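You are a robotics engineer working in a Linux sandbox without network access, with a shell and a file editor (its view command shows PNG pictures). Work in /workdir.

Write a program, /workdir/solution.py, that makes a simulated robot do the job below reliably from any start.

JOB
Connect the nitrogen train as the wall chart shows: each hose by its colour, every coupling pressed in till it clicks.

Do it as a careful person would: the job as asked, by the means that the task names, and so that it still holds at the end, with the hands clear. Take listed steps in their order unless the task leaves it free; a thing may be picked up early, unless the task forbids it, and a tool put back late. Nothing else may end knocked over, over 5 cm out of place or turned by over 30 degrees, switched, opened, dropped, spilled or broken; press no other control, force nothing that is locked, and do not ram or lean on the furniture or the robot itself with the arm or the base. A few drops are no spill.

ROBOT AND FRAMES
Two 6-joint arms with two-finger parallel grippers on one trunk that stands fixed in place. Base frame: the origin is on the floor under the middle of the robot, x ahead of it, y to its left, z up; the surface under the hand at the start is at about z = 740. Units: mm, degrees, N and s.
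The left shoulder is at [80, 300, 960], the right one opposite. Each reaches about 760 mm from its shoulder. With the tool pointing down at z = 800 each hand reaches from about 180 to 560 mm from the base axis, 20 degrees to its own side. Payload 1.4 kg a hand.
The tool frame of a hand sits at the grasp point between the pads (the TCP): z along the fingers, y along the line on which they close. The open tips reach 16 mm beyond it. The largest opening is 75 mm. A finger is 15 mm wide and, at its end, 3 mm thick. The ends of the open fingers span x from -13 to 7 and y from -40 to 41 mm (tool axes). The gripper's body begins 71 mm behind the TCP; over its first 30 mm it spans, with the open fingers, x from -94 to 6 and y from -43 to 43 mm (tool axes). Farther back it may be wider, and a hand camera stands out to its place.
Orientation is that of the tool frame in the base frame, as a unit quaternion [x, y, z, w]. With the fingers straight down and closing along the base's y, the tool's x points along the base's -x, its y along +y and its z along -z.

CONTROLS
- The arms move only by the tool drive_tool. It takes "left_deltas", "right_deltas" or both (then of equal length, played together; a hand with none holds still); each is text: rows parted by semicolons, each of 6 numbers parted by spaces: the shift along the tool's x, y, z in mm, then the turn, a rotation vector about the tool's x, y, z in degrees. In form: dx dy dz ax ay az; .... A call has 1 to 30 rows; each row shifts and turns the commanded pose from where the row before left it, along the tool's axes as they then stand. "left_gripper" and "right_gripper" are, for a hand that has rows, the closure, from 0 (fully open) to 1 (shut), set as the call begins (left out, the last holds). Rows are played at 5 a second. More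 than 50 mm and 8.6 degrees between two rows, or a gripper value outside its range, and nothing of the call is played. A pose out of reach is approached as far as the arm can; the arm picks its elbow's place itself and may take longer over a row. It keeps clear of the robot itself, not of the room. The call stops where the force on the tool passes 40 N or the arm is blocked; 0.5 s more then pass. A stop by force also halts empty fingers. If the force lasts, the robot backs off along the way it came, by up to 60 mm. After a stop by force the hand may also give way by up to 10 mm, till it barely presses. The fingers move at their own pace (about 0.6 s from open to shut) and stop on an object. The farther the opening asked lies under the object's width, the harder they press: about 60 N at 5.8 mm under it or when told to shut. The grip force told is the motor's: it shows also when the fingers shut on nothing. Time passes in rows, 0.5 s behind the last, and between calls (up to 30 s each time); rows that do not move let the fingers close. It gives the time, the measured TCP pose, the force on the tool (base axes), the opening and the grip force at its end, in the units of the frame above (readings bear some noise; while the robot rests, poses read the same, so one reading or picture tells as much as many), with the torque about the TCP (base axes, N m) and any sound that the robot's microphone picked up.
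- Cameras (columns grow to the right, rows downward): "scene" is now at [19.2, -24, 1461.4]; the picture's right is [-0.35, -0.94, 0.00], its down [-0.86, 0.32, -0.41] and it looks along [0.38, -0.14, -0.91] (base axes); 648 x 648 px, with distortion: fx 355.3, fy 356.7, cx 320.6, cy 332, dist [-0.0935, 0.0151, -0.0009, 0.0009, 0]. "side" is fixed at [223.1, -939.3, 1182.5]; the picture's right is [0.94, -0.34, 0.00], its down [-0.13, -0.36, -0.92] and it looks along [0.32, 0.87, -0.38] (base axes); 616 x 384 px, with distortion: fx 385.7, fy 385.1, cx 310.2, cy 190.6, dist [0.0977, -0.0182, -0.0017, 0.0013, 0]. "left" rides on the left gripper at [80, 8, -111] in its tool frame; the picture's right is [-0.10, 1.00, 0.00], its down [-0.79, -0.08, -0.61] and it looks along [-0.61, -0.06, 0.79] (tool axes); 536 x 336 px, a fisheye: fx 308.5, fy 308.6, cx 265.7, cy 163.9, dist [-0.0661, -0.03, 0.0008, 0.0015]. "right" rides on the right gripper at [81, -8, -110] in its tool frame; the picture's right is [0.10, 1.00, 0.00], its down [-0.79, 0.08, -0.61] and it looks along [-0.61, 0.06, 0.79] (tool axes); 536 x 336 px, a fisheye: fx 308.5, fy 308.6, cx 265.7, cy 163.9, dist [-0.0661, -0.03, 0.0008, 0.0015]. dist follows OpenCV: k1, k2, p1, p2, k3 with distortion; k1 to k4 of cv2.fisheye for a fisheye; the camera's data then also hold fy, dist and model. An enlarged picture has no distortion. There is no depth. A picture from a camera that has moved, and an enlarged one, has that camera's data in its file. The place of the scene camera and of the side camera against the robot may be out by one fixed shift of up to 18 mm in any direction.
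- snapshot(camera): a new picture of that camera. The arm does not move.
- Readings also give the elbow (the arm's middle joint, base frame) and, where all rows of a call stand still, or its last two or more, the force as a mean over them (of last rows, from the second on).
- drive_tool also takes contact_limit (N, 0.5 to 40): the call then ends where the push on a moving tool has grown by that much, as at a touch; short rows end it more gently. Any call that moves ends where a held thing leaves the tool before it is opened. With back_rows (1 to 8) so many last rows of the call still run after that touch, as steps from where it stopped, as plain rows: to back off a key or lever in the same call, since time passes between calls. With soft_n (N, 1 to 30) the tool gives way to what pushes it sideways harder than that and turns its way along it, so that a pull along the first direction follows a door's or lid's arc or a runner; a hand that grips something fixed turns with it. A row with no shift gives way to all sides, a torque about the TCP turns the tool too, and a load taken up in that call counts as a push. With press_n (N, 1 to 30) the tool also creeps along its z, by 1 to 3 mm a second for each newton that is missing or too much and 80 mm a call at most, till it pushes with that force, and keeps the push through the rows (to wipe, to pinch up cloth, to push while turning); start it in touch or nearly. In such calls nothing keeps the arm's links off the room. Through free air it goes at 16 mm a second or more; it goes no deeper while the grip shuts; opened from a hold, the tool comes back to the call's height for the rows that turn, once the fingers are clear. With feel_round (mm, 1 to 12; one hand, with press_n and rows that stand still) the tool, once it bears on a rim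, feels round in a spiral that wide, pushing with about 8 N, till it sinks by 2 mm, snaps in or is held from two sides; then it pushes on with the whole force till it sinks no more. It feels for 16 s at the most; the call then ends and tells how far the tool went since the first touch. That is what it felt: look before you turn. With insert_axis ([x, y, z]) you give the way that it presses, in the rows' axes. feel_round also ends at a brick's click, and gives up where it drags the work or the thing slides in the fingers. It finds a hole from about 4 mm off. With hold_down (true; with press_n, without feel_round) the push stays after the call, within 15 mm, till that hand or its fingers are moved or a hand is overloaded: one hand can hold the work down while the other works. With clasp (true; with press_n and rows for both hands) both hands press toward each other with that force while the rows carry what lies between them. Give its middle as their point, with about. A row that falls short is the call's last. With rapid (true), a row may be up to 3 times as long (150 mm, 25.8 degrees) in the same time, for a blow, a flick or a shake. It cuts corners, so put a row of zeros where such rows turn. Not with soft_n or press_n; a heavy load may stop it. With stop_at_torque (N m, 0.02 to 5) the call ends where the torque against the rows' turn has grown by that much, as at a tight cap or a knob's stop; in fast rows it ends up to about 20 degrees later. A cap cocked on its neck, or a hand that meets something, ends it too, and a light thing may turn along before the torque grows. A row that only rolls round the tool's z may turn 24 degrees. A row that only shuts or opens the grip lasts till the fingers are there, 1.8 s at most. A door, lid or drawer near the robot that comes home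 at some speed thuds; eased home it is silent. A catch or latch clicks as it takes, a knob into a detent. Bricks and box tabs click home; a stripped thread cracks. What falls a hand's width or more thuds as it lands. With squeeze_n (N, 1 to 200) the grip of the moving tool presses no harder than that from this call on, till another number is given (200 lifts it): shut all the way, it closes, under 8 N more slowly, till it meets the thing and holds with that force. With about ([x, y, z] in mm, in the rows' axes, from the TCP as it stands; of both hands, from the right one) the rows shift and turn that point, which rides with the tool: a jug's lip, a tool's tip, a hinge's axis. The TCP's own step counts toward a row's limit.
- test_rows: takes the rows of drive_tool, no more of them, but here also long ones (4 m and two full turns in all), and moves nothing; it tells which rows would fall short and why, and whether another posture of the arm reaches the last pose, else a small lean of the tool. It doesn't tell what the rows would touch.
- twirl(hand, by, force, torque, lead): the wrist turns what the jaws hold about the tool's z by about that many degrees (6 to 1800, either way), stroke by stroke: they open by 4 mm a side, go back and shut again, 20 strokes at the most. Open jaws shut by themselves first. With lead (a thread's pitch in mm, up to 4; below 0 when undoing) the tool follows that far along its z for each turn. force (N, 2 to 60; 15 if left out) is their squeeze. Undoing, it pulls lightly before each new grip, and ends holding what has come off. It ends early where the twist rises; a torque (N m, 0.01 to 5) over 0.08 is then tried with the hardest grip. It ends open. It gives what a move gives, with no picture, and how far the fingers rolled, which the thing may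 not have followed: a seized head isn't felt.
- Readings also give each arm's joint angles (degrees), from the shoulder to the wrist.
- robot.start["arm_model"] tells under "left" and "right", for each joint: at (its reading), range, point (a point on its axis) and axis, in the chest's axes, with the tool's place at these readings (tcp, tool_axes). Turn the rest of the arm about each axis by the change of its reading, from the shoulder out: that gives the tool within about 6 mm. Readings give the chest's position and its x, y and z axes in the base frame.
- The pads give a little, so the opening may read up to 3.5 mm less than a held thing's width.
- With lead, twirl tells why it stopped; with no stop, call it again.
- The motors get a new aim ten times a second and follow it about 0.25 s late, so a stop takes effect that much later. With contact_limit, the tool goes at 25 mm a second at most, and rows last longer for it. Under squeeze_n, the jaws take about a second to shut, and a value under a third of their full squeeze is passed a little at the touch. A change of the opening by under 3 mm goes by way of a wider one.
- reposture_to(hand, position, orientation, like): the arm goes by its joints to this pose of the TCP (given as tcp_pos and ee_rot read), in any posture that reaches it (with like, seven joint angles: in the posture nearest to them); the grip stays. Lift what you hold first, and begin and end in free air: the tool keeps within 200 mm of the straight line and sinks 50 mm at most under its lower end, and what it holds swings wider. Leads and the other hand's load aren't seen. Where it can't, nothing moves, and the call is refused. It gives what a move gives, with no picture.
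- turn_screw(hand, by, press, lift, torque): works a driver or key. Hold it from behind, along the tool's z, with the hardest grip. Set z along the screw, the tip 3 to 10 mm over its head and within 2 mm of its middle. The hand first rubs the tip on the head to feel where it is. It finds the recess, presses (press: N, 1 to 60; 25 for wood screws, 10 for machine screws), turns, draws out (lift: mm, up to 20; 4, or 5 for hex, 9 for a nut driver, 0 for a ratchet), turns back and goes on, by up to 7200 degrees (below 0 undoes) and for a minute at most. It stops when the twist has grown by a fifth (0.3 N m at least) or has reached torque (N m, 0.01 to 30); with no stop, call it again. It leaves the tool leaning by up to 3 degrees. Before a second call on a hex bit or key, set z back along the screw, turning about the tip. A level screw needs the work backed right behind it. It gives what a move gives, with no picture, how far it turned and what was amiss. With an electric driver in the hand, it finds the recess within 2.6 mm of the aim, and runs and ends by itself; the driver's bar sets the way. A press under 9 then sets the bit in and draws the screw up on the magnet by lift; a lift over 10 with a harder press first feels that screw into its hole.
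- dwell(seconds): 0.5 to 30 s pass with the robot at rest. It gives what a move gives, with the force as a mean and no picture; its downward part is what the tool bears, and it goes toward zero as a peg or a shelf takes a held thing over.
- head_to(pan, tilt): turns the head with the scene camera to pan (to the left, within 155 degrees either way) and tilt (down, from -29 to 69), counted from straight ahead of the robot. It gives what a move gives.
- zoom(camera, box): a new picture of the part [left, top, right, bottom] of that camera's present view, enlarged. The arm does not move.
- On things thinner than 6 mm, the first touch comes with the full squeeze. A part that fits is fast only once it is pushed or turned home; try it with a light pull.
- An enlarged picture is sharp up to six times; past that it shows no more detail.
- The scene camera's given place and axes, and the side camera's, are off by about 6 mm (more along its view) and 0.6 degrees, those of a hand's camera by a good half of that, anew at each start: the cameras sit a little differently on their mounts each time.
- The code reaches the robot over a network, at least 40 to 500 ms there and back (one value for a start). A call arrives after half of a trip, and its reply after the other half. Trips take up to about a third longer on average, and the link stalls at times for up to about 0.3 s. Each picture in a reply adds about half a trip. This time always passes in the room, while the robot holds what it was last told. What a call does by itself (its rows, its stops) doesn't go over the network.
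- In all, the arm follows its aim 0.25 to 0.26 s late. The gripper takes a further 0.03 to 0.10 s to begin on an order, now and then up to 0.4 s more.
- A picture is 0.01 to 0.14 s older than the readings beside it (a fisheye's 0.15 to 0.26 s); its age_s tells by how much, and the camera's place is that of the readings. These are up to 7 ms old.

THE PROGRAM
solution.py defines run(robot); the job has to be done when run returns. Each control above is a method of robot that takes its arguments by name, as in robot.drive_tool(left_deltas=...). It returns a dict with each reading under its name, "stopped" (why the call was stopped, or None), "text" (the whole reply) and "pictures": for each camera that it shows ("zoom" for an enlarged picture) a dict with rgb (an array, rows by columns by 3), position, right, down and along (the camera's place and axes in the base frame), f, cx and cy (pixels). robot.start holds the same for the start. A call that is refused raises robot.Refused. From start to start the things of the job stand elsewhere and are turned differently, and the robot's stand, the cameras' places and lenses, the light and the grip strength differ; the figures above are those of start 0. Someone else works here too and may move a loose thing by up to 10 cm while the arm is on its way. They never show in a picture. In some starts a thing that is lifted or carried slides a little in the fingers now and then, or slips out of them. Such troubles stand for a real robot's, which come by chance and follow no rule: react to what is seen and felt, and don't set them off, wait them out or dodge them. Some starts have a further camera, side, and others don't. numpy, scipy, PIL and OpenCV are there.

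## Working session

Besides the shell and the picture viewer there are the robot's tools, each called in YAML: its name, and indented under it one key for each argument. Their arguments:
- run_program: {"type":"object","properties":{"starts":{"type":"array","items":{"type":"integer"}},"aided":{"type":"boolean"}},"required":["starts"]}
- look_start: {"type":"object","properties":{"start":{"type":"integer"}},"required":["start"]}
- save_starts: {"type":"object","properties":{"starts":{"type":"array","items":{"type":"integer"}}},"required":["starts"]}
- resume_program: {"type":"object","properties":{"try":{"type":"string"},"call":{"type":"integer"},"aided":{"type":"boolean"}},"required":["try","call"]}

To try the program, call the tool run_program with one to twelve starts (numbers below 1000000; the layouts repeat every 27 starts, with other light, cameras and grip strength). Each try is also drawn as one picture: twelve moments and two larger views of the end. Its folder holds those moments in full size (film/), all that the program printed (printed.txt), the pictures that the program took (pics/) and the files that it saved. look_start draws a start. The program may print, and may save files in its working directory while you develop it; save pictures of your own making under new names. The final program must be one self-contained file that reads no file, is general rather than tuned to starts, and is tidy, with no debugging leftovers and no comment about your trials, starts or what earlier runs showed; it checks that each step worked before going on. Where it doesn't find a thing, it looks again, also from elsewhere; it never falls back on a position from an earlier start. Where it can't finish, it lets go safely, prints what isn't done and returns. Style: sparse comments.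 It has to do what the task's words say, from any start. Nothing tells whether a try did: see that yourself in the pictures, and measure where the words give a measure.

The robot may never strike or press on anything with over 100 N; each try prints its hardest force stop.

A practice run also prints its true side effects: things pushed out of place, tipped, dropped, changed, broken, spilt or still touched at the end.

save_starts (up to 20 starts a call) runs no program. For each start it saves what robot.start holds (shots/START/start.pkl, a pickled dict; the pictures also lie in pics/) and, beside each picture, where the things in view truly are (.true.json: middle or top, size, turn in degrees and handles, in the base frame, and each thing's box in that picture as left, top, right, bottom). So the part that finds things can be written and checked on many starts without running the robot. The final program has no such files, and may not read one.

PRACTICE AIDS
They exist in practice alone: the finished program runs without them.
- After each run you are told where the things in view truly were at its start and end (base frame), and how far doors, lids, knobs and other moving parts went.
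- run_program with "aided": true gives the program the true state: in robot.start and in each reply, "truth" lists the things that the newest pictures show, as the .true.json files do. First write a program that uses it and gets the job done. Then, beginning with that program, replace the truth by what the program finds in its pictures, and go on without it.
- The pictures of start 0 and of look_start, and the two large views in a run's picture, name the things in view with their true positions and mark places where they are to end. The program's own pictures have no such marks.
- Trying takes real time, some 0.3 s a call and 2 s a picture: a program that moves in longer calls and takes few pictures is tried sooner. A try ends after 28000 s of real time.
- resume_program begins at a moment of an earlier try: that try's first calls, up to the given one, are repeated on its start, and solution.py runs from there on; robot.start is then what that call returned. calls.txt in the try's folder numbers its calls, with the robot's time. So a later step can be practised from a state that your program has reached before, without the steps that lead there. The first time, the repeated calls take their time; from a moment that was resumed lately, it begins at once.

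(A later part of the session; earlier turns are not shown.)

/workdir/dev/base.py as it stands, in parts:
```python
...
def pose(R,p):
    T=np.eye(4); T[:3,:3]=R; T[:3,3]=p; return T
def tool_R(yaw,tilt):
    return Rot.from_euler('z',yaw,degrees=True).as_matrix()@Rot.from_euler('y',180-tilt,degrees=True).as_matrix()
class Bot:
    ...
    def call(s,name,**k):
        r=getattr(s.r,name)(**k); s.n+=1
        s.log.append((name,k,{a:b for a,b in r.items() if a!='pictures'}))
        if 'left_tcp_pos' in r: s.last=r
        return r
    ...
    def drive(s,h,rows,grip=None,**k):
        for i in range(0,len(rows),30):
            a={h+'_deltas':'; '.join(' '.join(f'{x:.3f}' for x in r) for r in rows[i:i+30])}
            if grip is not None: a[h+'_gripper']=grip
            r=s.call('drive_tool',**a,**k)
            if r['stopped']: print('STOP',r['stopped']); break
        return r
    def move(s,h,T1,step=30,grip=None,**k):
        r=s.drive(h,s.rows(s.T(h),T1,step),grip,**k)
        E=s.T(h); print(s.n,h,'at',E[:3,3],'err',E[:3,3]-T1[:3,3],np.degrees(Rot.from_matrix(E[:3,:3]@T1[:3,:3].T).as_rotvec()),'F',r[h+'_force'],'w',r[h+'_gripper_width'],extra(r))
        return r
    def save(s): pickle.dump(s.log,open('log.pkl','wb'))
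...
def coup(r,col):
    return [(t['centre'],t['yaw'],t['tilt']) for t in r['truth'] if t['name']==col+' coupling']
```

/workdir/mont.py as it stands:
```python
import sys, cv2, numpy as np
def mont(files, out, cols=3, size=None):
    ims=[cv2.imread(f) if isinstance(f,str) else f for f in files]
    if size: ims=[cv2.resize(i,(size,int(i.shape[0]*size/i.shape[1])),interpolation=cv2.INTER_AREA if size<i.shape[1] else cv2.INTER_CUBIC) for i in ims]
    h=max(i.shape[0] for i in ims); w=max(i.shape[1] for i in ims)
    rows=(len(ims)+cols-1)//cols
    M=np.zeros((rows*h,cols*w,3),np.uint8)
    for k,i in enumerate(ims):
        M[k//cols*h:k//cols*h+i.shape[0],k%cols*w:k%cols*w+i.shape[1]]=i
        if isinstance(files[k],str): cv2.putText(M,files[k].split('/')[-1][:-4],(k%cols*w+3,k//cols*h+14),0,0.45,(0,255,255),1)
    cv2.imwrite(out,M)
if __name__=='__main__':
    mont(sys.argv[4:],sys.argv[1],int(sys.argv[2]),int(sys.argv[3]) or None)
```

run_program:
  starts: [0]
  aided: true

```text
start 0: the program ran to its end; ended at 60 s after 320 calls; force stops 0; side effects: none; picture: runs/005_start0/film.png
truly, at the start (base frame, mm): blue hose middle [230.0, 51.0, 743.0]; blue coupling middle [332.0, 77.0, 747.0], turned -90.0 degrees; blue coupling middle [332.0, 27.0, 747.0], turned -89.0 degrees; red hose middle [329.0, 166.0, 743.0]; red coupling middle [434.0, 165.0, 747.0], turned -105.0 degrees; red coupling middle [421.0, 116.0, 747.0], turned -105.0 degrees; yellow hose middle [261.0, -318.0, 743.0]; yellow coupling middle [346.0, -256.0, 747.0], turned -68.0 degrees; yellow coupling middle [364.0, -303.0, 747.0], turned -68.0 degrees; green hose middle [301.0, -46.0, 743.0]; green coupling middle [404.0, -68.0, 747.0], turned -116.0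 degrees; green coupling middle [381.0, -113.0, 747.0], turned -116.0 degrees; black hose middle [287.0, -476.0, 743.0]; black coupling middle [366.0, -407.0, 747.0], turned -63.0 degrees; black coupling middle [389.0, -452.0, 747.0], turned -62.0 degrees
truly, at the end (base frame, mm): blue hose middle [230.0, 51.0, 743.0]; blue coupling middle [332.0, 77.0, 747.0], turned -90.0 degrees; blue coupling middle [332.0, 27.0, 747.0], turned -89.0 degrees; red hose middle [329.0, 166.0, 743.0]; red coupling middle [434.0, 165.0, 747.0], turned -105.0 degrees; red coupling middle [421.0, 116.0, 747.0], turned -105.0 degrees; yellow hose middle [261.0, -318.0, 743.0]; yellow coupling middle [346.0, -256.0, 747.0], turned -68.0 degrees; yellow coupling middle [364.0, -303.0, 747.0], turned -68.0 degrees; green hose middle [301.0, -46.0, 743.0]; green coupling middle [404.0, -68.0, 747.0], turned -116.0 degrees; green coupling middle [381.0, -113.0, 747.0], turned -116.0 degrees; black hose middle [287.0, -476.0, 743.0]; black coupling middle [366.0, -407.0, 747.0], turned -63.0 degrees; black coupling middle [389.0, -452.0, 747.0], turned -62.0 degrees
left 300 0 .............
left 300 20 BBB..........
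left 300 30 BBBB.........
left 300 40 BBBB.........
left 300 45 BBBB.........
left 300 50 xxxx.........
left 150 0 .............
left 150 20 BBB..........
left 150 30 BBBB.........
left 150 40 BBBB.........
left 150 45 BBBB.........
left 150 50 BBB..........
left hand would fall short: row 2, 3 (row 2: joint 4 at its end (1 is at the shoulder); short by 57.0 mm and 0.0 degrees; another posture of the arm reaches the last pose)
left 0 0 xxxxxxxxxxxxx
left 0 20 BBB..........
left 0 30 BBBB.........
left 0 40 BBBB.........
left 0 45 BBBB.........
left 0 50 BBB..........
left hand would fall short: row 3, 4, 5 (row 3: joint 4 at its end (1 is at the shoulder); short by 148.0 mm and 0.0 degrees; no clear posture reaches the last pose from here; it does with the tool turned by [-15.0, 0.0, 0.0] degrees about the base axes)
left -100 0 xxxxxxxxxxxxx
left hand would fall short: row 3, 4 (row 3: joint 4 at its end (1 is at the shoulder); short by 51.0 mm and 2.0 degrees; another posture of the arm reaches the last pose)
left -100 20 xxxxxxxxxxxxx
left hand would fall short: row 3 (row 3: the arm can't take that pose from this posture; short by 4.0 mm and 0.0 degrees; another posture of the arm reaches the last pose)
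left -100 30 xxxxxxxxxxxxx
left -100 40 BBBB.........
left -100 45 BBBB.........
left -100 50 BBB..........
2 right at [ 379.6 -401.3  952.9] err [-0.4 -1.3  2.9] [-0.2 -0.2 -0.4] F [0.3, 0.5, 1.3] w 14.6 {'time': 57.1}
3 right at [ 402.2 -400.   831.3] err [2.2 0.  1.3] [-0.3 -0.5  0.8] F [-0.5, -0.3, 2.3] w 14.6 {'time': 58.8}
```

```bash
cd /workdir; d=$(ls -d runs/* | tail -1); cat $d/printed.txt; python3 mont.py v/a.png 3 0 $(ls $d/pics/*.png | grep -v /000_)
```

```text
left 300 0 .............
left 300 20 BBB..........
left 300 30 BBBB.........
left 300 40 BBBB.........
left 300 45 BBBB.........
left 300 50 xxxx.........
left 150 0 .............
left 150 20 BBB..........
left 150 30 BBBB.........
left 150 40 BBBB.........
left 150 45 BBBB.........
left 150 50 BBB..........
left hand would fall short: row 2, 3 (row 2: joint 4 at its end (1 is at the shoulder); short by 57.0 mm and 0.0 degrees; another posture of the arm reaches the last pose)
left 0 0 xxxxxxxxxxxxx
left 0 20 BBB..........
left 0 30 BBBB.........
left 0 40 BBBB.........
left 0 45 BBBB.........
left 0 50 BBB..........
left hand would fall short: row 3, 4, 5 (row 3: joint 4 at its end (1 is at the shoulder); short by 148.0 mm and 0.0 degrees; no clear posture reaches the last pose from here; it does with the tool turned by [-15.0, 0.0, 0.0] degrees about the base axes)
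left -100 0 xxxxxxxxxxxxx
left hand would fall short: row 3, 4 (row 3: joint 4 at its end (1 is at the shoulder); short by 51.0 mm and 2.0 degrees; another posture of the arm reaches the last pose)
left -100 20 xxxxxxxxxxxxx
left hand would fall short: row 3 (row 3: the arm can't take that pose from this posture; short by 4.0 mm and 0.0 degrees; another posture of the arm reaches the last pose)
left -100 30 xxxxxxxxxxxxx
left -100 40 BBBB.........
left -100 45 BBBB.........
left -100 50 BBB..........
2 right at [ 379.6 -401.3  952.9] err [-0.4 -1.3  2.9] [-0.2 -0.2 -0.4] F [0.3, 0.5, 1.3] w 14.6 {'time': 57.1}
3 right at [ 402.2 -400.   831.3] err [2.2 0.  1.3] [-0.3 -0.5  0.8] F [-0.5, -0.3, 2.3] w 14.6 {'time': 58.8}
```

View /workdir/v/a.png

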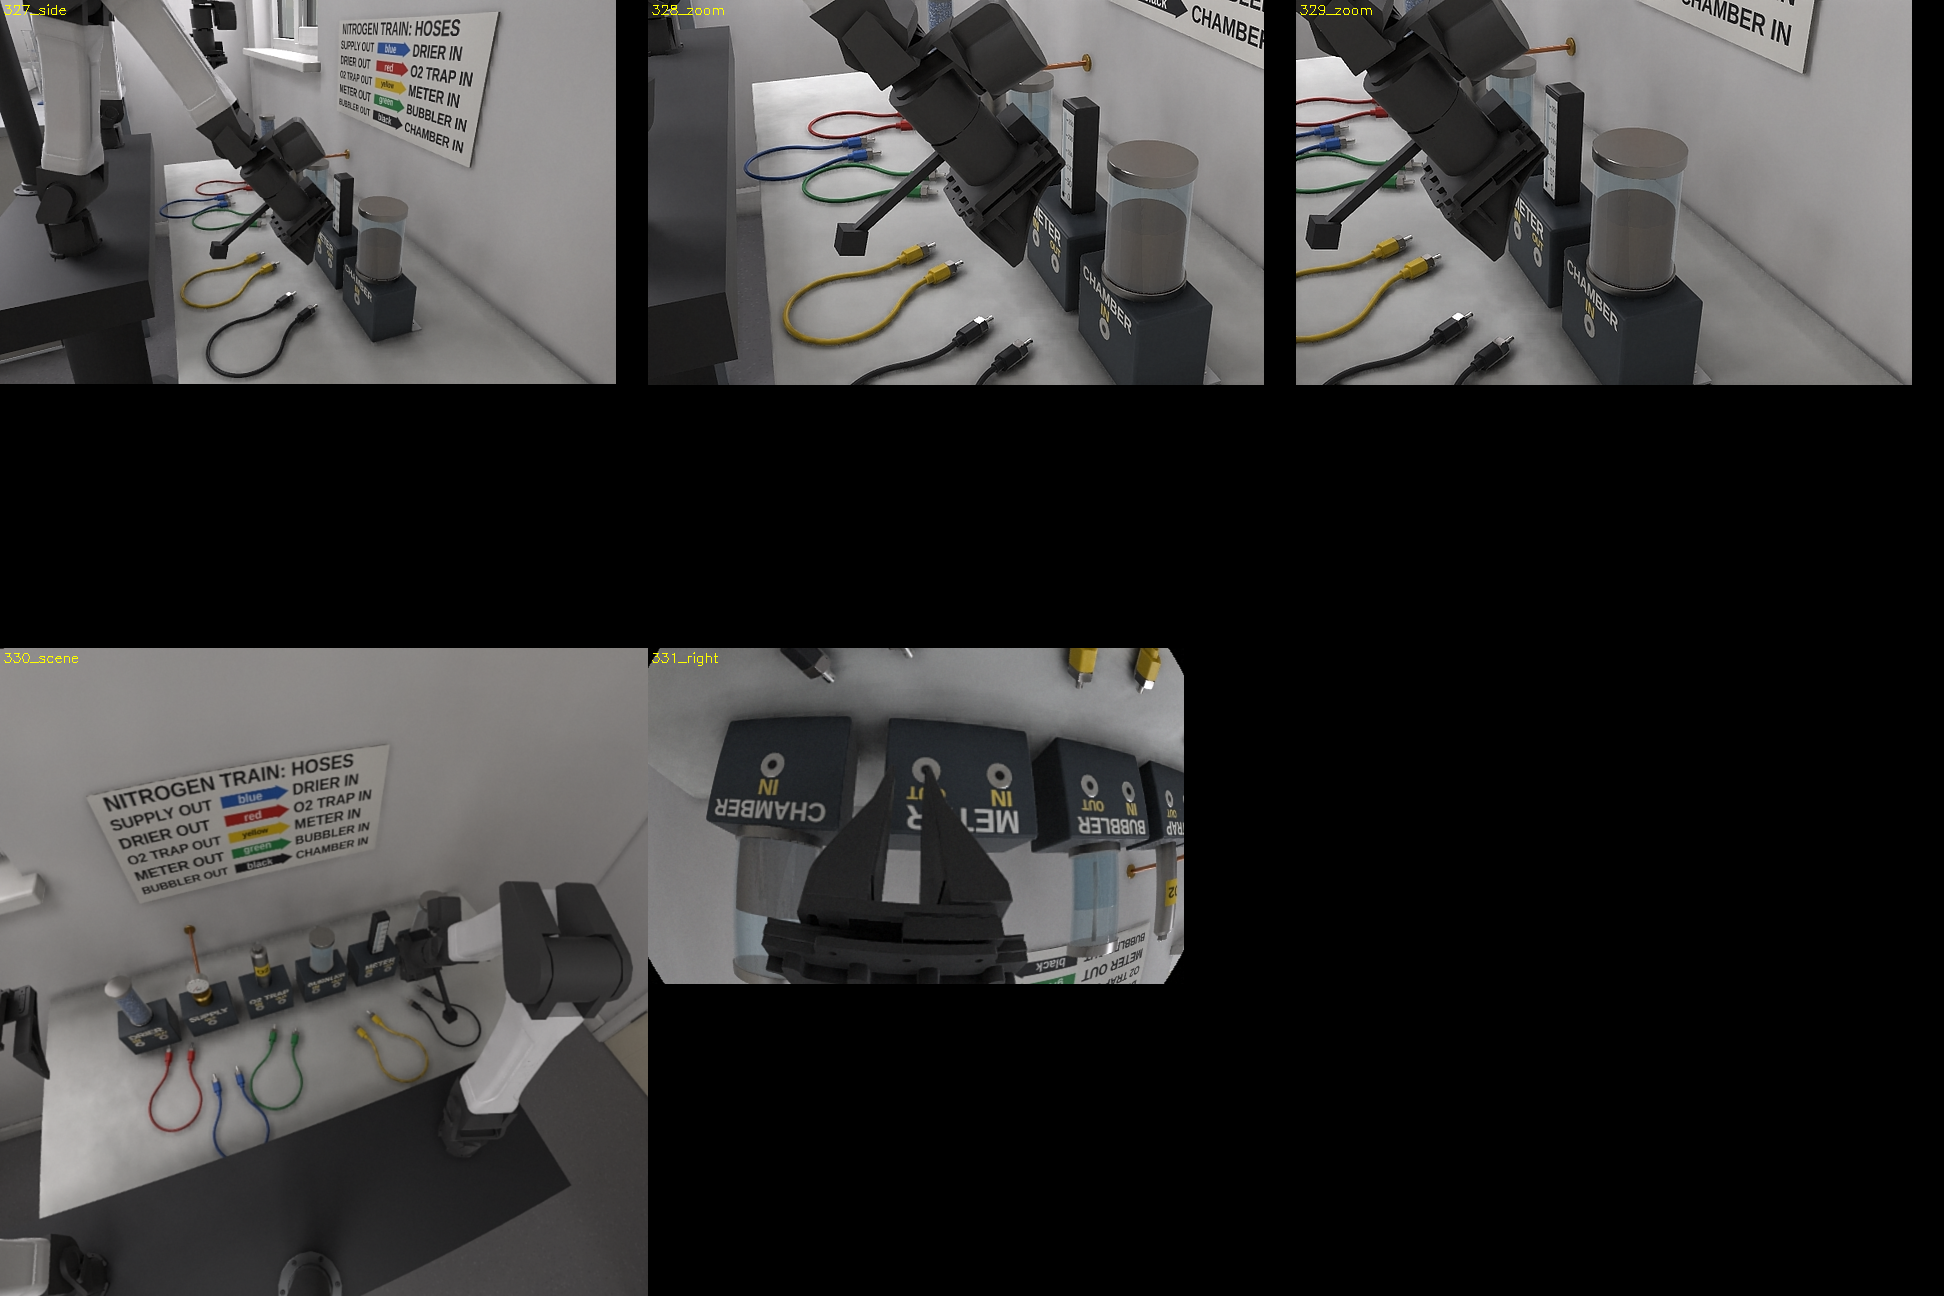

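```bash
cd /workdir; cat >> dev/base.py <<'EOF'
class Kin:
    def __init__(s,start,h):
        m=start['arm_model'][h]; k=[0,1,3,4,5,6]
        A=np.array(start['chest axes']).T; c=np.array(start['chest position'])
        s.at=np.array(m['at'])[k]; s.rng=np.array(m['range'])[k]
        s.pt=np.array(m['point'])[k]@A.T+c; s.ax=np.array(m['axis'])[k]@A.T; s.ax/=np.linalg.norm(s.ax,axis=1)[:,None]
        s.T0=pose(Rot.from_matrix(A@np.array(m['tool_axes']).T).as_matrix(),A@m['tcp']+c)
    def fk(s,q):
        M=np.eye(4); P=[]; A=[]
        for i in range(6):
            P.append(M[:3,:3]@s.pt[i]+M[:3,3]); A.append(M[:3,:3]@s.ax[i])
            R=cv2.Rodrigues(s.ax[i]*np.radians(q[i]-s.at[i]))[0]; M=M@pose(R,s.pt[i]-R@s.pt[i])
        T=M@s.T0; P=np.array(P); A=np.array(A)
        return T,np.vstack([np.cross(A,T[:3,3]-P).T*np.pi/180,A.T])
    def ik(s,T,q):
        q=np.array(q,float)
        for i in range(30):
            F,J=s.fk(q); e=np.r_[T[:3,3]-F[:3,3],np.degrees(cv2.Rodrigues(T[:3,:3]@F[:3,:3].T)[0].ravel())]
            if np.abs(e).max()<1e-3: break
            d=np.linalg.solve(J.T@J+1e-3*np.eye(6),J.T@e); q+=d/max(1,np.abs(d).max()/20)
        return q
def qof(r,h): return np.array(r[h+'_joint angles'])[[0,1,3,4,5,6]]
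EOF
cat > dev/e3.py <<'EOF'
def run(robot):
    b=Bot(robot); h='right'; K=Kin(robot.start,h); C=[b.T(h)]
    def go(Ts,tag,**k):
        rows=[]
        for T in Ts: rows+=b.rows(C[0],T); C[0]=T
        r=b.drive(h,rows,**k); E=b.T(h); q=K.ik(E,qof(r,h)); qc=K.ik(C[0],q)
        print(f'{tag:10s}',E[:3,3],'err',E[:3,3]-C[0][:3,3],'dq',np.array2string(q-qc,precision=2),'F',r[h+'_force'])
    R=tool_R(0,42); P=np.array([410,-250,810.])
    go([pose(R,[380,-280,950])],'up',grip=0.8)
    go([pose(R,P)],'down')
    print(qof(b.last,h)); print(K.fk(qof(b.last,h))[1])
    for ax in range(3):
        for v in (2,4,6,9,12,10,8,6,4,2,0,-3,-6,0):
            go([pose(R,P+np.eye(3)[ax]*v)],f'{ax} {v}')
    qc=K.ik(pose(R,P),qof(b.last,h))
    for t,off in enumerate(([0,0,15],[0,0,-10],[-15,0,0],[0,15,0],[0,-15,0])):
        go([pose(R,P+off)],'away')
        go([pose(R,P)],'back')
        amp=np.array([1,1,1,1.5,1.5,1.5])*1.5
        Ts=[]
        for i in range(8):
            T=K.fk(qc+amp*(-1)**i*(1-i/8))[0]; Ts+=[T,T]
        go(Ts+[pose(R,P)],'dither')
    b.save()
EOF
cat dev/base.py dev/e3.py > solution.py
```

```text
(no output)
```

run_program:
  starts: [0]
  aided: true

```text
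start 0: the program ran to its end; ended at 75 s after 59 calls; force stops 0; side effects: none; picture: runs/006_start0/film.png
truly, at the start (base frame, mm): blue hose middle [230.0, 51.0, 743.0]; blue coupling middle [332.0, 77.0, 747.0], turned -90.0 degrees; blue coupling middle [332.0, 27.0, 747.0], turned -89.0 degrees; red hose middle [329.0, 166.0, 743.0]; red coupling middle [434.0, 165.0, 747.0], turned -105.0 degrees; red coupling middle [421.0, 116.0, 747.0], turned -105.0 degrees; yellow hose middle [261.0, -318.0, 743.0]; yellow coupling middle [346.0, -256.0, 747.0], turned -68.0 degrees; yellow coupling middle [364.0, -303.0, 747.0], turned -68.0 degrees; green hose middle [301.0, -46.0, 743.0]; green coupling middle [404.0, -68.0, 747.0], turned -116.0 degrees; green coupling middle [381.0, -113.0, 747.0], turned -116.0 degrees; black hose middle [287.0, -476.0, 743.0]; black coupling middle [366.0, -407.0, 747.0], turned -63.0 degrees; black coupling middle [389.0, -452.0, 747.0], turned -62.0 degrees
truly, at the end (base frame, mm): blue hose middle [230.0, 51.0, 743.0]; blue coupling middle [332.0, 77.0, 747.0], turned -90.0 degrees; blue coupling middle [332.0, 27.0, 747.0], turned -89.0 degrees; red hose middle [329.0, 166.0, 743.0]; red coupling middle [434.0, 165.0, 747.0], turned -105.0 degrees; red coupling middle [421.0, 116.0, 747.0], turned -105.0 degrees; yellow hose middle [261.0, -318.0, 743.0]; yellow coupling middle [346.0, -256.0, 747.0], turned -68.0 degrees; yellow coupling middle [364.0, -303.0, 747.0], turned -68.0 degrees; green hose middle [301.0, -46.0, 743.0]; green coupling middle [404.0, -68.0, 747.0], turned -116.0 degrees; green coupling middle [381.0, -113.0, 747.0], turned -116.0 degrees; black hose middle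 [287.0, -476.0, 743.0]; black coupling middle [366.0, -407.0, 747.0], turned -63.0 degrees; black coupling middle [389.0, -452.0, 747.0], turned -62.0 degrees
 -250.6  815.4] err [-3.2 -0.6 -0.6] dq [ 0.01 -0.38  0.37  0.43 -0.02 -0.2 ] F [-0.8, -0.5, 0.8]
2 4        [ 408.  -250.5  815.7] err [-2.  -0.5  1.7] dq [-0.05 -0.72  0.2   0.68 -0.1  -0.13] F [-0.4, -0.6, 0.6]
2 2        [ 408.4 -250.   814.4] err [-1.6  0.   2.4] dq [ 0.03 -0.8   0.04  0.91 -0.08 -0.17] F [-1.3, -0.1, 1.4]
2 0        [ 409.1 -250.   813.2] err [-0.9  0.   3.2] dq [ 0.02 -0.87 -0.06  0.99 -0.03 -0.09] F [-0.7, -0.1, 1.9]
2 -3       [ 410.7 -249.6  810.5] err [0.7 0.4 3.5] dq [-0.01 -0.71 -0.18  0.67 -0.17 -0.21] F [-0.2, -0.6, 2.0]
2 -6       [ 411.3 -249.5  808.3] err [1.3 0.5 4.3] dq [-0.01 -0.8  -0.37  0.94 -0.17 -0.21] F [0.0, -0.9, 1.2]
2 0        [ 409.5 -250.3  808. ] err [-0.5 -0.3 -2. ] dq [-0.02  0.41 -0.06 -0.03 -0.03 -0.23] F [0.3, -0.9, 0.9]
away       [ 406.1 -250.6  818.8] err [-3.9 -0.6 -6.2] dq [-0.01  0.78  0.5  -0.39 -0.1  -0.16] F [0.7, 0.3, -3.2]
back       [ 413.3 -248.2  816.3] err [3.3 1.8 6.3] dq [ 0.24 -0.9  -0.44  0.53  0.08 -0.1 ] F [0.2, -1.0, 2.1]
dither     [ 409.8 -249.1  808.5] err [-0.2  0.9 -1.5] dq [ 0.25  0.38 -0.19  0.13  0.31  0.4 ] F [-0.1, -0.2, 0.3]
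away       [ 412.7 -247.7  804.4] err [2.7 2.3 4.4] dq [ 0.29 -0.59 -0.41  0.44  0.1   0.34] F [0.4, 0.4, 2.9]
back       [ 408.  -248.4  805.6] err [-2.   1.6 -4.4] dq [ 0.34  0.79  0.04 -0.17  0.14  0.33] F [2.0, 0.6, -2.4]
dither     [ 409.8 -248.3  808.4] err [-0.2  1.7 -1.6] dq [ 0.42  0.42 -0.12 -0.06  0.44  0.52] F [0.7, -0.2, -1.1]
away       [ 393.2 -249.9  806.1] err [-1.8  0.1 -3.9] dq [ 0.05  0.76 -0.37  0.66 -0.01  0.13] F [1.4, 0.1, -2.9]
back       [ 408.4 -247.9  811.4] err [-1.6  2.1  1.4] dq [ 0.48 -0.59  0.63 -0.45  0.36  0.56] F [-2.4, -1.3, 1.0]
dither     [ 409.7 -250.   807.7] err [-0.3  0.  -2.3] dq [-0.12  0.53 -0.28  0.25 -0.3  -0.1 ] F [-0.6, -1.3, -0.2]
away       [ 407.7 -235.4  808. ] err [-2.3 -0.4 -2. ] dq [-0.11  0.08  0.31 -0.03 -0.37 -0.31] F [-1.3, -1.3, -0.1]
back       [ 409.8 -247.5  808.4] err [-0.2  2.5 -1.6] dq [ 0.55  0.47 -0.41  0.43  0.45  0.54] F [1.5, 0.8, -1.4]
dither     [ 408.5 -249.1  808.5] err [-1.5  0.9 -1.5] dq [0.22 0.15 0.09 0.1  0.14 0.31] F [-0.3, -0.4, 0.9]
away       [ 410.2 -262.9  808.7] err [ 0.2  2.1 -1.3] dq [ 0.56  0.45 -0.49  0.53  0.67  0.7 ] F [1.4, 0.8, -0.3]
back       [ 408.7 -249.2  808.5] err [-1.3  0.8 -1.5] dq [ 0.16  0.19 -0.05  0.28  0.01  0.07] F [0.4, -0.5, -0.2]
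dither     [ 408.2 -248.5  808.1] err [-1.8  1.5 -1.9] dq [0.34 0.22 0.05 0.18 0.21 0.42] F [0.2, 0.8, 0.4]
```

```bash
cd /workdir; cat > last.sh <<'EOF'
ls -d /workdir/runs/* | tail -1
EOF
head -46 $(sh last.sh)/printed.txt
```

```text
up         [ 379.9 -280.5  949.5] err [-0.1 -0.5 -0.5] dq [-0.45  0.44 -0.51  0.67 -0.69  0.07] F [3.5, 0.0, 1.9]
down       [ 413.  -249.9  814.8] err [3.  0.1 4.8] dq [-0.26 -0.68 -0.25  0.13 -0.56 -0.59] F [-0.8, -0.2, 3.0]
[ 10.2  11.  144.4 -17.7  96.5   7.3]
[[-0.9 -2.5 -6.9 -3.6  0.4 -0. ]
 [ 6.2 -0.4 -1.2 -0.6 -2.9  0.8]
 [ 0.  -5.9 -5.  -2.3  0.2  0. ]
 [ 0.  -0.2 -0.2 -0.2 -0.7  0.7]
 [ 0.   1.   1.   1.  -0.1  0. ]
 [ 1.   0.   0.  -0.  -0.7 -0.7]]
0 2        [ 412.1 -250.   813. ] err [0.1 0.  3. ] dq [-0.13 -0.74  0.28 -0.05 -0.4  -0.5 ] F [-1.2, -0.5, 1.3]
0 4        [ 411.4 -250.   811.1] err [-2.6  0.   1.1] dq [-0.06 -0.73  0.67 -0.09 -0.41 -0.41] F [-1.5, 0.1, 0.9]
0 6        [ 414.7 -249.5  812.6] err [-1.3  0.5  2.6] dq [ 0.02 -0.87  0.61 -0.24 -0.3  -0.39] F [-1.9, -0.9, 0.6]
0 9        [ 417.4 -249.2  811.7] err [-1.6  0.8  1.7] dq [ 0.09 -0.7   0.73 -0.52 -0.26 -0.33] F [-2.0, -1.9, 0.9]
0 12       [ 420.8 -248.7  812.9] err [-1.2  1.3  2.9] dq [ 0.19 -0.89  0.64 -0.34 -0.18 -0.28] F [-2.1, -1.1, 1.0]
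0 10       [ 420.8 -248.7  813.1] err [0.8 1.3 3.1] dq [ 0.12 -0.6   0.16 -0.16 -0.23 -0.33] F [-1.2, -0.3, 0.8]
0 8        [ 420.7 -248.3  813.1] err [2.7 1.7 3.1] dq [ 0.13 -0.26 -0.3  -0.03 -0.22 -0.32] F [1.4, -0.9, 0.6]
0 6        [ 417.2 -248.9  810.8] err [1.2 1.1 0.8] dq [ 0.09  0.03 -0.26  0.11 -0.2  -0.34] F [0.9, 0.5, 0.6]
0 4        [ 414.5 -249.6  809. ] err [ 0.5  0.4 -1. ] dq [-0.07  0.35 -0.35  0.27 -0.35 -0.4 ] F [2.2, -0.3, -1.2]
0 2        [ 412.1 -249.8  807.7] err [ 0.1  0.2 -2.3] dq [-0.12  0.59 -0.37  0.25 -0.46 -0.53] F [1.0, 0.1, -0.8]
0 0        [ 410.3 -249.6  807.1] err [ 0.3  0.4 -2.9] dq [-0.03  0.8  -0.55  0.4  -0.27 -0.37] F [3.1, 0.7, -1.3]
0 -3       [ 405.5 -250.3  806.2] err [-1.5 -0.3 -3.8] dq [-0.22  0.72 -0.38  0.63 -0.59 -0.54] F [2.5, 0.8, -0.8]
0 -6       [ 403.2 -250.6  806. ] err [-0.8 -0.6 -4. ] dq [-0.31  0.89 -0.51  0.59 -0.65 -0.61] F [1.5, -0.4, -0.7]
0 0        [ 404.4 -250.   806.4] err [-5.6  0.  -3.6] dq [ 0.02 -0.04  0.68  0.2  -0.42 -0.38] F [-1.5, -1.2, 0.3]
1 2        [ 404.9 -247.9  806.7] err [-5.1  0.1 -3.3] dq [ 0.12 -0.03  0.73 -0.04 -0.18 -0.25] F [-1.6, -1.5, 0.3]
1 4        [ 406.3 -246.3  808. ] err [-3.7 -0.3 -2. ] dq [-0.07 -0.14  0.51  0.1  -0.39 -0.38] F [-0.4, -0.2, -0.9]
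1 6        [ 406.9 -244.1  808.5] err [-3.1 -0.1 -1.5] dq [-0.11 -0.17  0.46  0.05 -0.55 -0.49] F [-1.6, -1.3, 1.5]
1 9        [ 407.3 -240.3  809.2] err [-2.7  0.7 -0.8] dq [ 0.07 -0.26  0.53 -0.16 -0.35 -0.28] F [-1.7, -1.0, 0.4]
1 12       [ 407.  -237.7  809.5] err [-3.   0.3 -0.5] dq [ 0.02 -0.41  0.71 -0.32 -0.41 -0.44] F [-1.7, -1.8, 0.1]
1 10       [ 407.5 -238.6  809.6] err [-2.5  1.4 -0.4] dq [ 0.3  -0.29  0.5  -0.15 -0.04 -0.05] F [-1.1, 0.5, 1.1]
1 8        [ 407.7 -239.4  809.6] err [-2.3  2.6 -0.4] dq [ 0.54 -0.21  0.38 -0.09  0.16  0.24] F [-2.4, 0.4, 0.8]
1 6        [ 408.3 -242.7  810. ] err [-1.7  1.3  0. ] dq [ 0.34 -0.24  0.26  0.08  0.25  0.37] F [-0.9, 0.5, -0.4]
1 4        [ 408.8 -244.6  810. ] err [-1.2  1.4  0. ] dq [ 0.41 -0.14  0.12  0.15  0.45  0.5 ] F [-0.5, 0.9, 0.4]
1 2        [ 408.8 -246.8  810.1] err [-1.2  1.2  0.1] dq [ 0.37 -0.17  0.12  0.17  0.42  0.46] F [-1.0, 0.0, 0.5]
1 0        [ 409.2 -249.2  809.9] err [-0.8  0.8 -0.1] dq [ 0.27 -0.07  0.07  0.11  0.36  0.39] F [-0.2, -0.1, -0.1]
1 -3       [ 409.5 -252.1  809.8] err [-0.5  0.9 -0.2] dq [ 0.27  0.02 -0.1   0.3   0.35  0.4 ] F [-1.2, 0.6, 0.3]
1 -6       [ 409.9 -253.9  810. ] err [-0.1  2.1  0. ] dq [ 0.51  0.07 -0.26  0.41  0.5   0.57] F [0.5, 1.1, 0.4]
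1 0        [ 409.6 -250.4  809.9] err [-0.4 -0.4 -0.1] dq [-0.09 -0.04 -0.04  0.23 -0.12 -0.16] F [-0.4, -0.7, -1.2]
2 2        [ 409.4 -250.   810.2] err [-0.6  0.  -1.8] dq [-0.01  0.32  0.1  -0.28 -0.11 -0.2 ] F [-1.1, -0.2, -0.6]
2 4        [ 408.7 -250.1  810.1] err [-1.3 -0.1 -3.9] dq [ 0.04  0.71  0.14 -0.43 -0.   -0.17] F [0.5, -0.2, -2.2]
2 6        [ 408.4 -250.3  812.3] err [-1.6 -0.3 -3.7] dq [-0.05  0.58  0.34 -0.62 -0.15 -0.21] F [1.7, -0.5, -1.8]
2 9        [ 407.3 -251.3  813.3] err [-2.7 -1.3 -5.7] dq [-0.15  0.83  0.56 -0.87 -0.11 -0.2 ] F [0.0, 0.4, -1.4]
2 12       [ 405.6 -250.6  815.4] err [-4.4 -0.6 -6.6] dq [ 0.09  0.78  0.72 -0.7   0.08 -0.13] F [0.0, -0.5, -2.0]
2 10       [ 405.6 -250.7  815.2] err [-4.4 -0.7 -4.8] dq [ 0.07  0.39  0.58 -0.17  0.07 -0.15] F [1.2, 0.5, -2.3]
2 8        [ 405.7 -250.9  815. ] err [-4.3 -0.9 -3. ] dq [ 0.03  0.02  0.43  0.35  0.04 -0.18] F [0.7, -0.1, -0.2]
2 6        [ 406.8 -250.6  815.4] err [-3.2 -0.6 -0.6] dq [ 0.01 -0.38  0.37  0.43 -0.02 -0.2 ] F [-0.8, -0.5, 0.8]
2 4        [ 408.  -250.5  815.7] err [-2.  -0.5  1.7] dq [-0.05 -0.72  0.2   0.68 -0.1  -0.13] F [-0.4, -0.6, 0.6]
```

```bash
cd /workdir; cat > dev/e4.py <<'EOF'
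def run(robot):
    b=Bot(robot); h='left'
    b.call('head_to',pan=0,tilt=60)
    R=tool_R(0,42); c=np.array([332,77,747.5]); ax=np.array([1,0,0.])
    g=c-ax*(6+7)+[0,0,9.5]
    b.move(h,pose(tool_R(0,20),[380,150,950]),grip=0.55)
    b.move(h,pose(R,g+[20,0,60]))
    b.move(h,pose(R,g+[0,0,25]))
    b.move(h,pose(R,g+[0,0,20]))
    b.call('snapshot',camera=h)
    b.call('zoom',camera=h,box=[168,20,368,220])
    for i in range(5):
        r=b.drive(h,b.rows(b.T(h),pose(R,np.r_[g[:2],b.T(h)[2,3]-6]),3)); print(b.T(h)[:3,3],r[h+'_force'])
    b.call('zoom',camera=h,box=[168,20,368,220])
    b.call('zoom',camera='side',box=[140,150,260,230])
    r=b.drive(h,[np.zeros(6)]*4,grip=1); print(r[h+'_gripper_width'],r[h+'_gripper_force'],coup(r,'blue'))
    b.call('zoom',camera=h,box=[168,20,368,220])
    r=b.move(h,pose(R,g+[0,0,50]),step=10); print(coup(r,'blue'))
    b.call('zoom',camera=h,box=[168,20,368,220])
    b.call('zoom',camera='side',box=[140,130,260,210])
    P=np.array([460,216,780.]); t=P-ax*(30.5+7)+[0,0,9.5]
    r=b.move(h,pose(R,t+[-50,0,30]),step=15); print(coup(r,'blue'))
    r=b.move(h,pose(R,t+[-30,0,0]),step=10); print(coup(r,'blue'))
    r=b.move(h,pose(R,t+[-15,0,0]),step=5); print(coup(r,'blue'))
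    b.call('snapshot',camera=h)
    b.call('zoom',camera=h,box=[168,20,368,220])
    r=b.call('snapshot',camera='scene'); print(coup(r,'blue'))
    b.save()
EOF
cat dev/base.py dev/e4.py > solution.py; cat > show.sh <<'EOF'
d=$(sh /workdir/last.sh); python3 /workdir/mont.py /workdir/v/a.png ${1:-3} ${2:-0} $(ls $d/pics/*.png | grep -v /000_)
EOF
```

```text
(no output)
```

run_program:
  starts: [0]
  aided: true

```text
start 0: the program ran to its end; ended at 24 s after 25 calls; force stops 0; side effects: none; picture: runs/007_start0/film.png
truly, at the start (base frame, mm): blue hose middle [230.0, 51.0, 743.0]; blue coupling middle [332.0, 77.0, 747.0], turned -90.0 degrees; blue coupling middle [332.0, 27.0, 747.0], turned -89.0 degrees; red hose middle [329.0, 166.0, 743.0]; red coupling middle [434.0, 165.0, 747.0], turned -105.0 degrees; red coupling middle [421.0, 116.0, 747.0], turned -105.0 degrees; yellow hose middle [261.0, -318.0, 743.0]; yellow coupling middle [346.0, -256.0, 747.0], turned -68.0 degrees; yellow coupling middle [364.0, -303.0, 747.0], turned -68.0 degrees; green hose middle [301.0, -46.0, 743.0]; green coupling middle [404.0, -68.0, 747.0], turned -116.0 degrees; green coupling middle [381.0, -113.0, 747.0], turned -116.0 degrees; black hose middle [287.0, -476.0, 743.0]; black coupling middle [366.0, -407.0, 747.0], turned -63.0 degrees; black coupling middle [389.0, -452.0, 747.0], turned -62.0 degrees
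truly, at the end (base frame, mm): blue hose middle [230.0, 51.0, 743.0]; blue coupling middle [332.0, 77.0, 747.0], turned -90.0 degrees; blue coupling middle [332.0, 27.0, 747.0], turned -89.0 degrees; red hose middle [329.0, 166.0, 743.0]; red coupling middle [434.0, 165.0, 747.0], turned -105.0 degrees; red coupling middle [421.0, 116.0, 747.0], turned -105.0 degrees; yellow hose middle [261.0, -318.0, 743.0]; yellow coupling middle [346.0, -256.0, 747.0], turned -68.0 degrees; yellow coupling middle [364.0, -303.0, 747.0], turned -68.0 degrees; green hose middle [301.0, -46.0, 743.0]; green coupling middle [404.0, -68.0, 747.0], turned -116.0 degrees; green coupling middle [381.0, -113.0, 747.0], turned -116.0 degrees; black hose middle [287.0, -476.0, 743.0]; black coupling middle [366.0, -407.0, 747.0], turned -63.0 degrees; black coupling middle [389.0, -452.0, 747.0], turned -62.0 degrees
2 left at [379.6 148.7 956.2] err [-0.4 -1.3  6.2] [-0.8 -0.2 -0.6] F [0.7, 0.7, 0.5] w 33.3 {'time': 3.4}
3 left at [343.5  79.2 813.5] err [ 4.5  2.2 -3.5] [0.1 0.2 0.4] F [-0.3, 0.1, 2.6] w 33.3 {'time': 5.3}
4 left at [324.3  75.8 790.5] err [ 5.3 -1.2  8.5] [ 0.4  0.1 -0.1] F [1.2, 0.2, 2.6] w 33.3 {'time': 6.4, 'left hand out of reach, approached as far as the arm can': "row 2 (row 2: the arm would meet the robot's body; short by 10.0 mm and 0.0 degrees)"}
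5 left at [324.2  75.8 790.5] err [ 5.2 -1.2 13.5] [ 0.4  0.1 -0.1] F [-0.1, 0.2, 1.7] w 33.3 {'time': 7.2, 'left hand out of reach, approached as far as the arm can': "row 1 (row 1: the arm would meet the robot's body; short by 15.0 mm and 0.0 degrees)"}
[324.1  75.9 790.4] [0.5, -0.2, 2.1]
[324.   76.  790.3] [-0.3, -0.4, 1.3]
[323.9  76.  790.3] [0.8, 0.4, 0.6]
[323.8  76.  790.2] [0.1, 1.0, 1.4]
[323.8  76.1 790.1] [0.2, 0.2, 1.8]
0.0 43.2 [([332.0, 77.0, 747.0], -90.0, 91), ([332.0, 27.0, 747.0], -89.0, 91)]
17 left at [323.4  76.4 789.5] err [  4.4  -0.6 -17.5] [ 0.4  0.2 -0.1] F [-0.6, 0.6, 0.8] w 0.0 {'time': 16.8, 'left hand out of reach, approached as far as the arm can': "row 1 (row 1: the arm would meet the robot's body; short by 10.0 mm and 0.0 degrees)"}
[([332.0, 77.0, 747.0], -90.0, 91), ([332.0, 27.0, 747.0], -89.0, 91)]
20 left at [370.9 216.9 814. ] err [-1.6  0.9 -5.5] [1.  0.5 0.6] F [0.9, -0.8, -1.0] w 0.0 {'time': 20.2}
[([332.0, 77.0, 747.0], -90.0, 91), ([332.0, 27.0, 747.0], -89.0, 91)]
21 left at [389.2 217.5 791.8] err [-3.3  1.5  2.3] [-0.4 -0.5  0.2] F [-2.7, -1.6, 0.0] w 0.0 {'time': 21.8}
[([332.0, 77.0, 747.0], -90.0, 91), ([332.0, 27.0, 747.0], -89.0, 91)]
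22 left at [408.  214.4 791. ] err [ 0.5 -1.6  1.5] [-0.4 -0.9  0.1] F [-3.0, -0.6, 1.3] w 0.0 {'time': 23.3}
[([332.0, 77.0, 747.0], -90.0, 91), ([332.0, 27.0, 747.0], -89.0, 91)]
[([332.0, 77.0, 747.0], -90.0, 91), ([332.0, 27.0, 747.0], -89.0, 91)]
```

```bash
cd /workdir; sh show.sh 4 480; head -12 $(sh last.sh)/printed.txt
```

```text
2 left at [379.6 148.7 956.2] err [-0.4 -1.3  6.2] [-0.8 -0.2 -0.6] F [0.7, 0.7, 0.5] w 33.3 {'time': 3.4}
3 left at [343.5  79.2 813.5] err [ 4.5  2.2 -3.5] [0.1 0.2 0.4] F [-0.3, 0.1, 2.6] w 33.3 {'time': 5.3}
4 left at [324.3  75.8 790.5] err [ 5.3 -1.2  8.5] [ 0.4  0.1 -0.1] F [1.2, 0.2, 2.6] w 33.3 {'time': 6.4, 'left hand out of reach, approached as far as the arm can': "row 2 (row 2: the arm would meet the robot's body; short by 10.0 mm and 0.0 degrees)"}
5 left at [324.2  75.8 790.5] err [ 5.2 -1.2 13.5] [ 0.4  0.1 -0.1] F [-0.1, 0.2, 1.7] w 33.3 {'time': 7.2, 'left hand out of reach, approached as far as the arm can': "row 1 (row 1: the arm would meet the robot's body; short by 15.0 mm and 0.0 degrees)"}
[324.1  75.9 790.4] [0.5, -0.2, 2.1]
[324.   76.  790.3] [-0.3, -0.4, 1.3]
[323.9  76.  790.3] [0.8, 0.4, 0.6]
[323.8  76.  790.2] [0.1, 1.0, 1.4]
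[323.8  76.1 790.1] [0.2, 0.2, 1.8]
0.0 43.2 [([332.0, 77.0, 747.0], -90.0, 91), ([332.0, 27.0, 747.0], -89.0, 91)]
17 left at [323.4  76.4 789.5] err [  4.4  -0.6 -17.5] [ 0.4  0.2 -0.1] F [-0.6, 0.6, 0.8] w 0.0 {'time': 16.8, 'left hand out of reach, approached as far as the arm can': "row 1 (row 1: the arm would meet the robot's body; short by 10.0 mm and 0.0 degrees)"}
[([332.0, 77.0, 747.0], -90.0, 91), ([332.0, 27.0, 747.0], -89.0, 91)]
```

View /workdir/v/a.png

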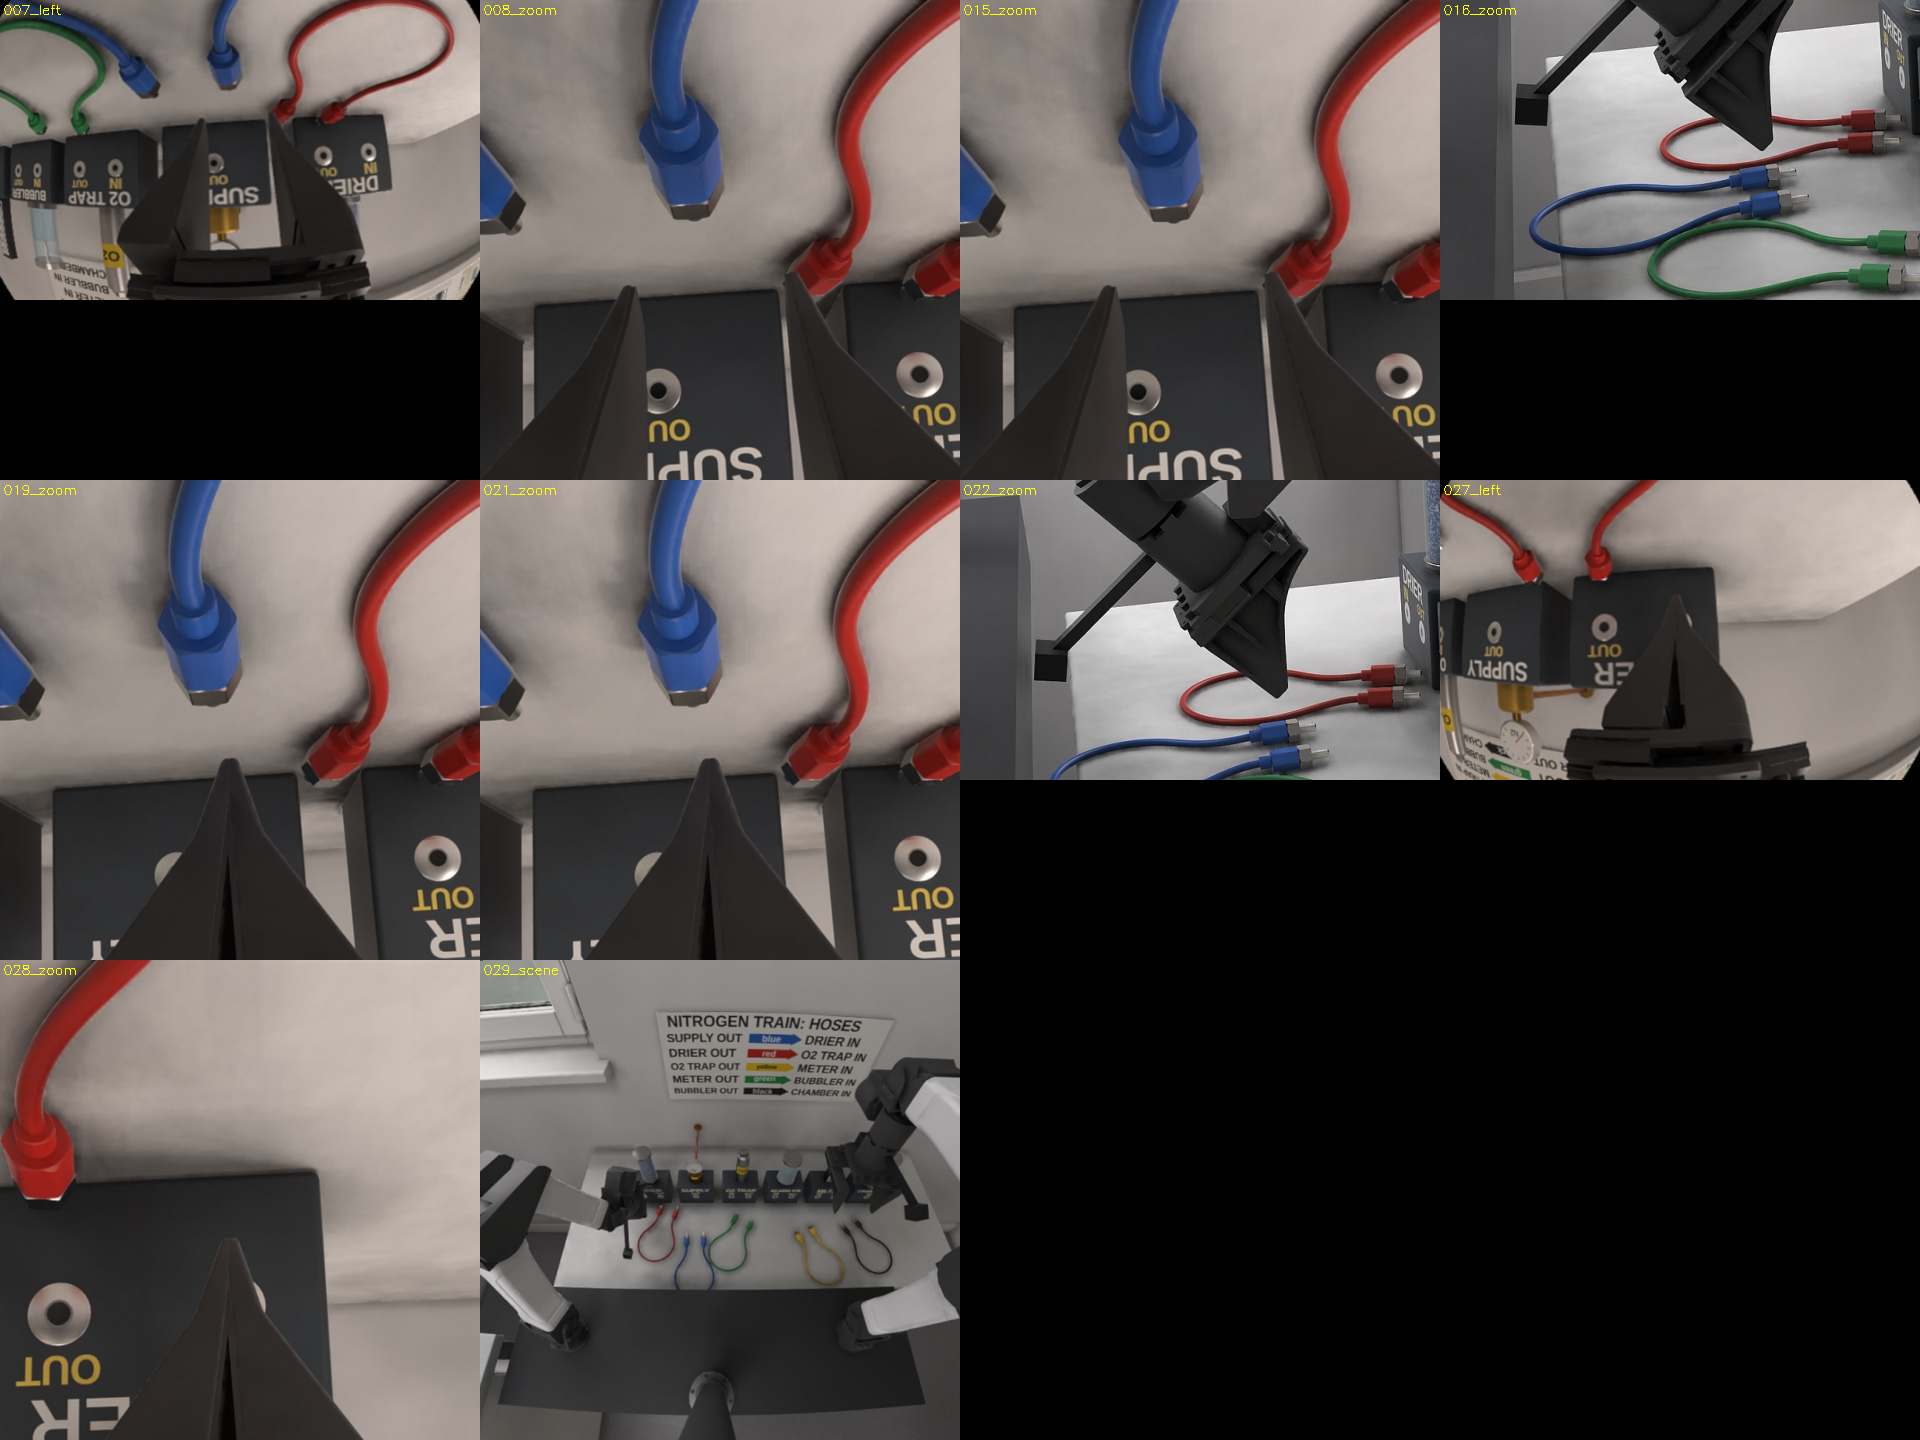

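```bash
cd /workdir; cat > dev/e4.py <<'EOF'
def run(robot):
    b=Bot(robot); h='left'
    b.call('head_to',pan=0,tilt=60)
    R=tool_R(-15,42); c=np.array([421,116,747.5]); ax=tool_R(-15,90)[:,2]
    g=c-ax*(6+7)+[0,0,9.5]
    b.move(h,pose(tool_R(0,20),[380,150,950]),grip=0.55)
    b.move(h,pose(R,g+[-20,0,60]))
    b.move(h,pose(R,g+[0,0,25]))
    b.move(h,pose(R,g+[0,0,20]))
    for i in range(5):
        r=b.drive(h,b.rows(b.T(h),pose(R,np.r_[g[:2],b.T(h)[2,3]-6]),3)); print(b.T(h)[:3,3],r[h+'_force'])
    b.call('zoom',camera=h,box=[188,40,348,200])
    b.call('zoom',camera='side',box=[200,150,300,212])
    r=b.drive(h,[np.zeros(6)]*4,grip=1); print(r[h+'_gripper_width'],r[h+'_gripper_force'],coup(r,'red'))
    b.call('zoom',camera=h,box=[188,40,348,200])
    r=b.move(h,pose(R,g+[-10,0,50]),step=10); print(coup(r,'red'))
    b.call('zoom',camera=h,box=[188,40,348,200])
    b.call('zoom',camera='side',box=[200,130,300,192])
    R=tool_R(0,42); ax=np.array([1,0,0.])
    P=np.array([460,-57,780.]); t=P-ax*(30.5+7)+[0,0,9.5]
    r=b.move(h,pose(R,t+[-50,0,30]),step=15); print(coup(r,'red'))
    r=b.move(h,pose(R,t+[-30,0,0]),step=10); print(coup(r,'red'))
    r=b.move(h,pose(R,t+[-15,0,0]),step=5); print(coup(r,'red'))
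    b.call('snapshot',camera=h)
    b.call('zoom',camera=h,box=[188,40,348,200])
    b.call('zoom',camera='side',box=[220,160,320,222])
    r=b.call('zoom',camera='scene',box=[180,250,420,450]); print(coup(r,'red'))
    b.save()
EOF
cat dev/base.py dev/e4.py > solution.py
```

```text
(no output)
```

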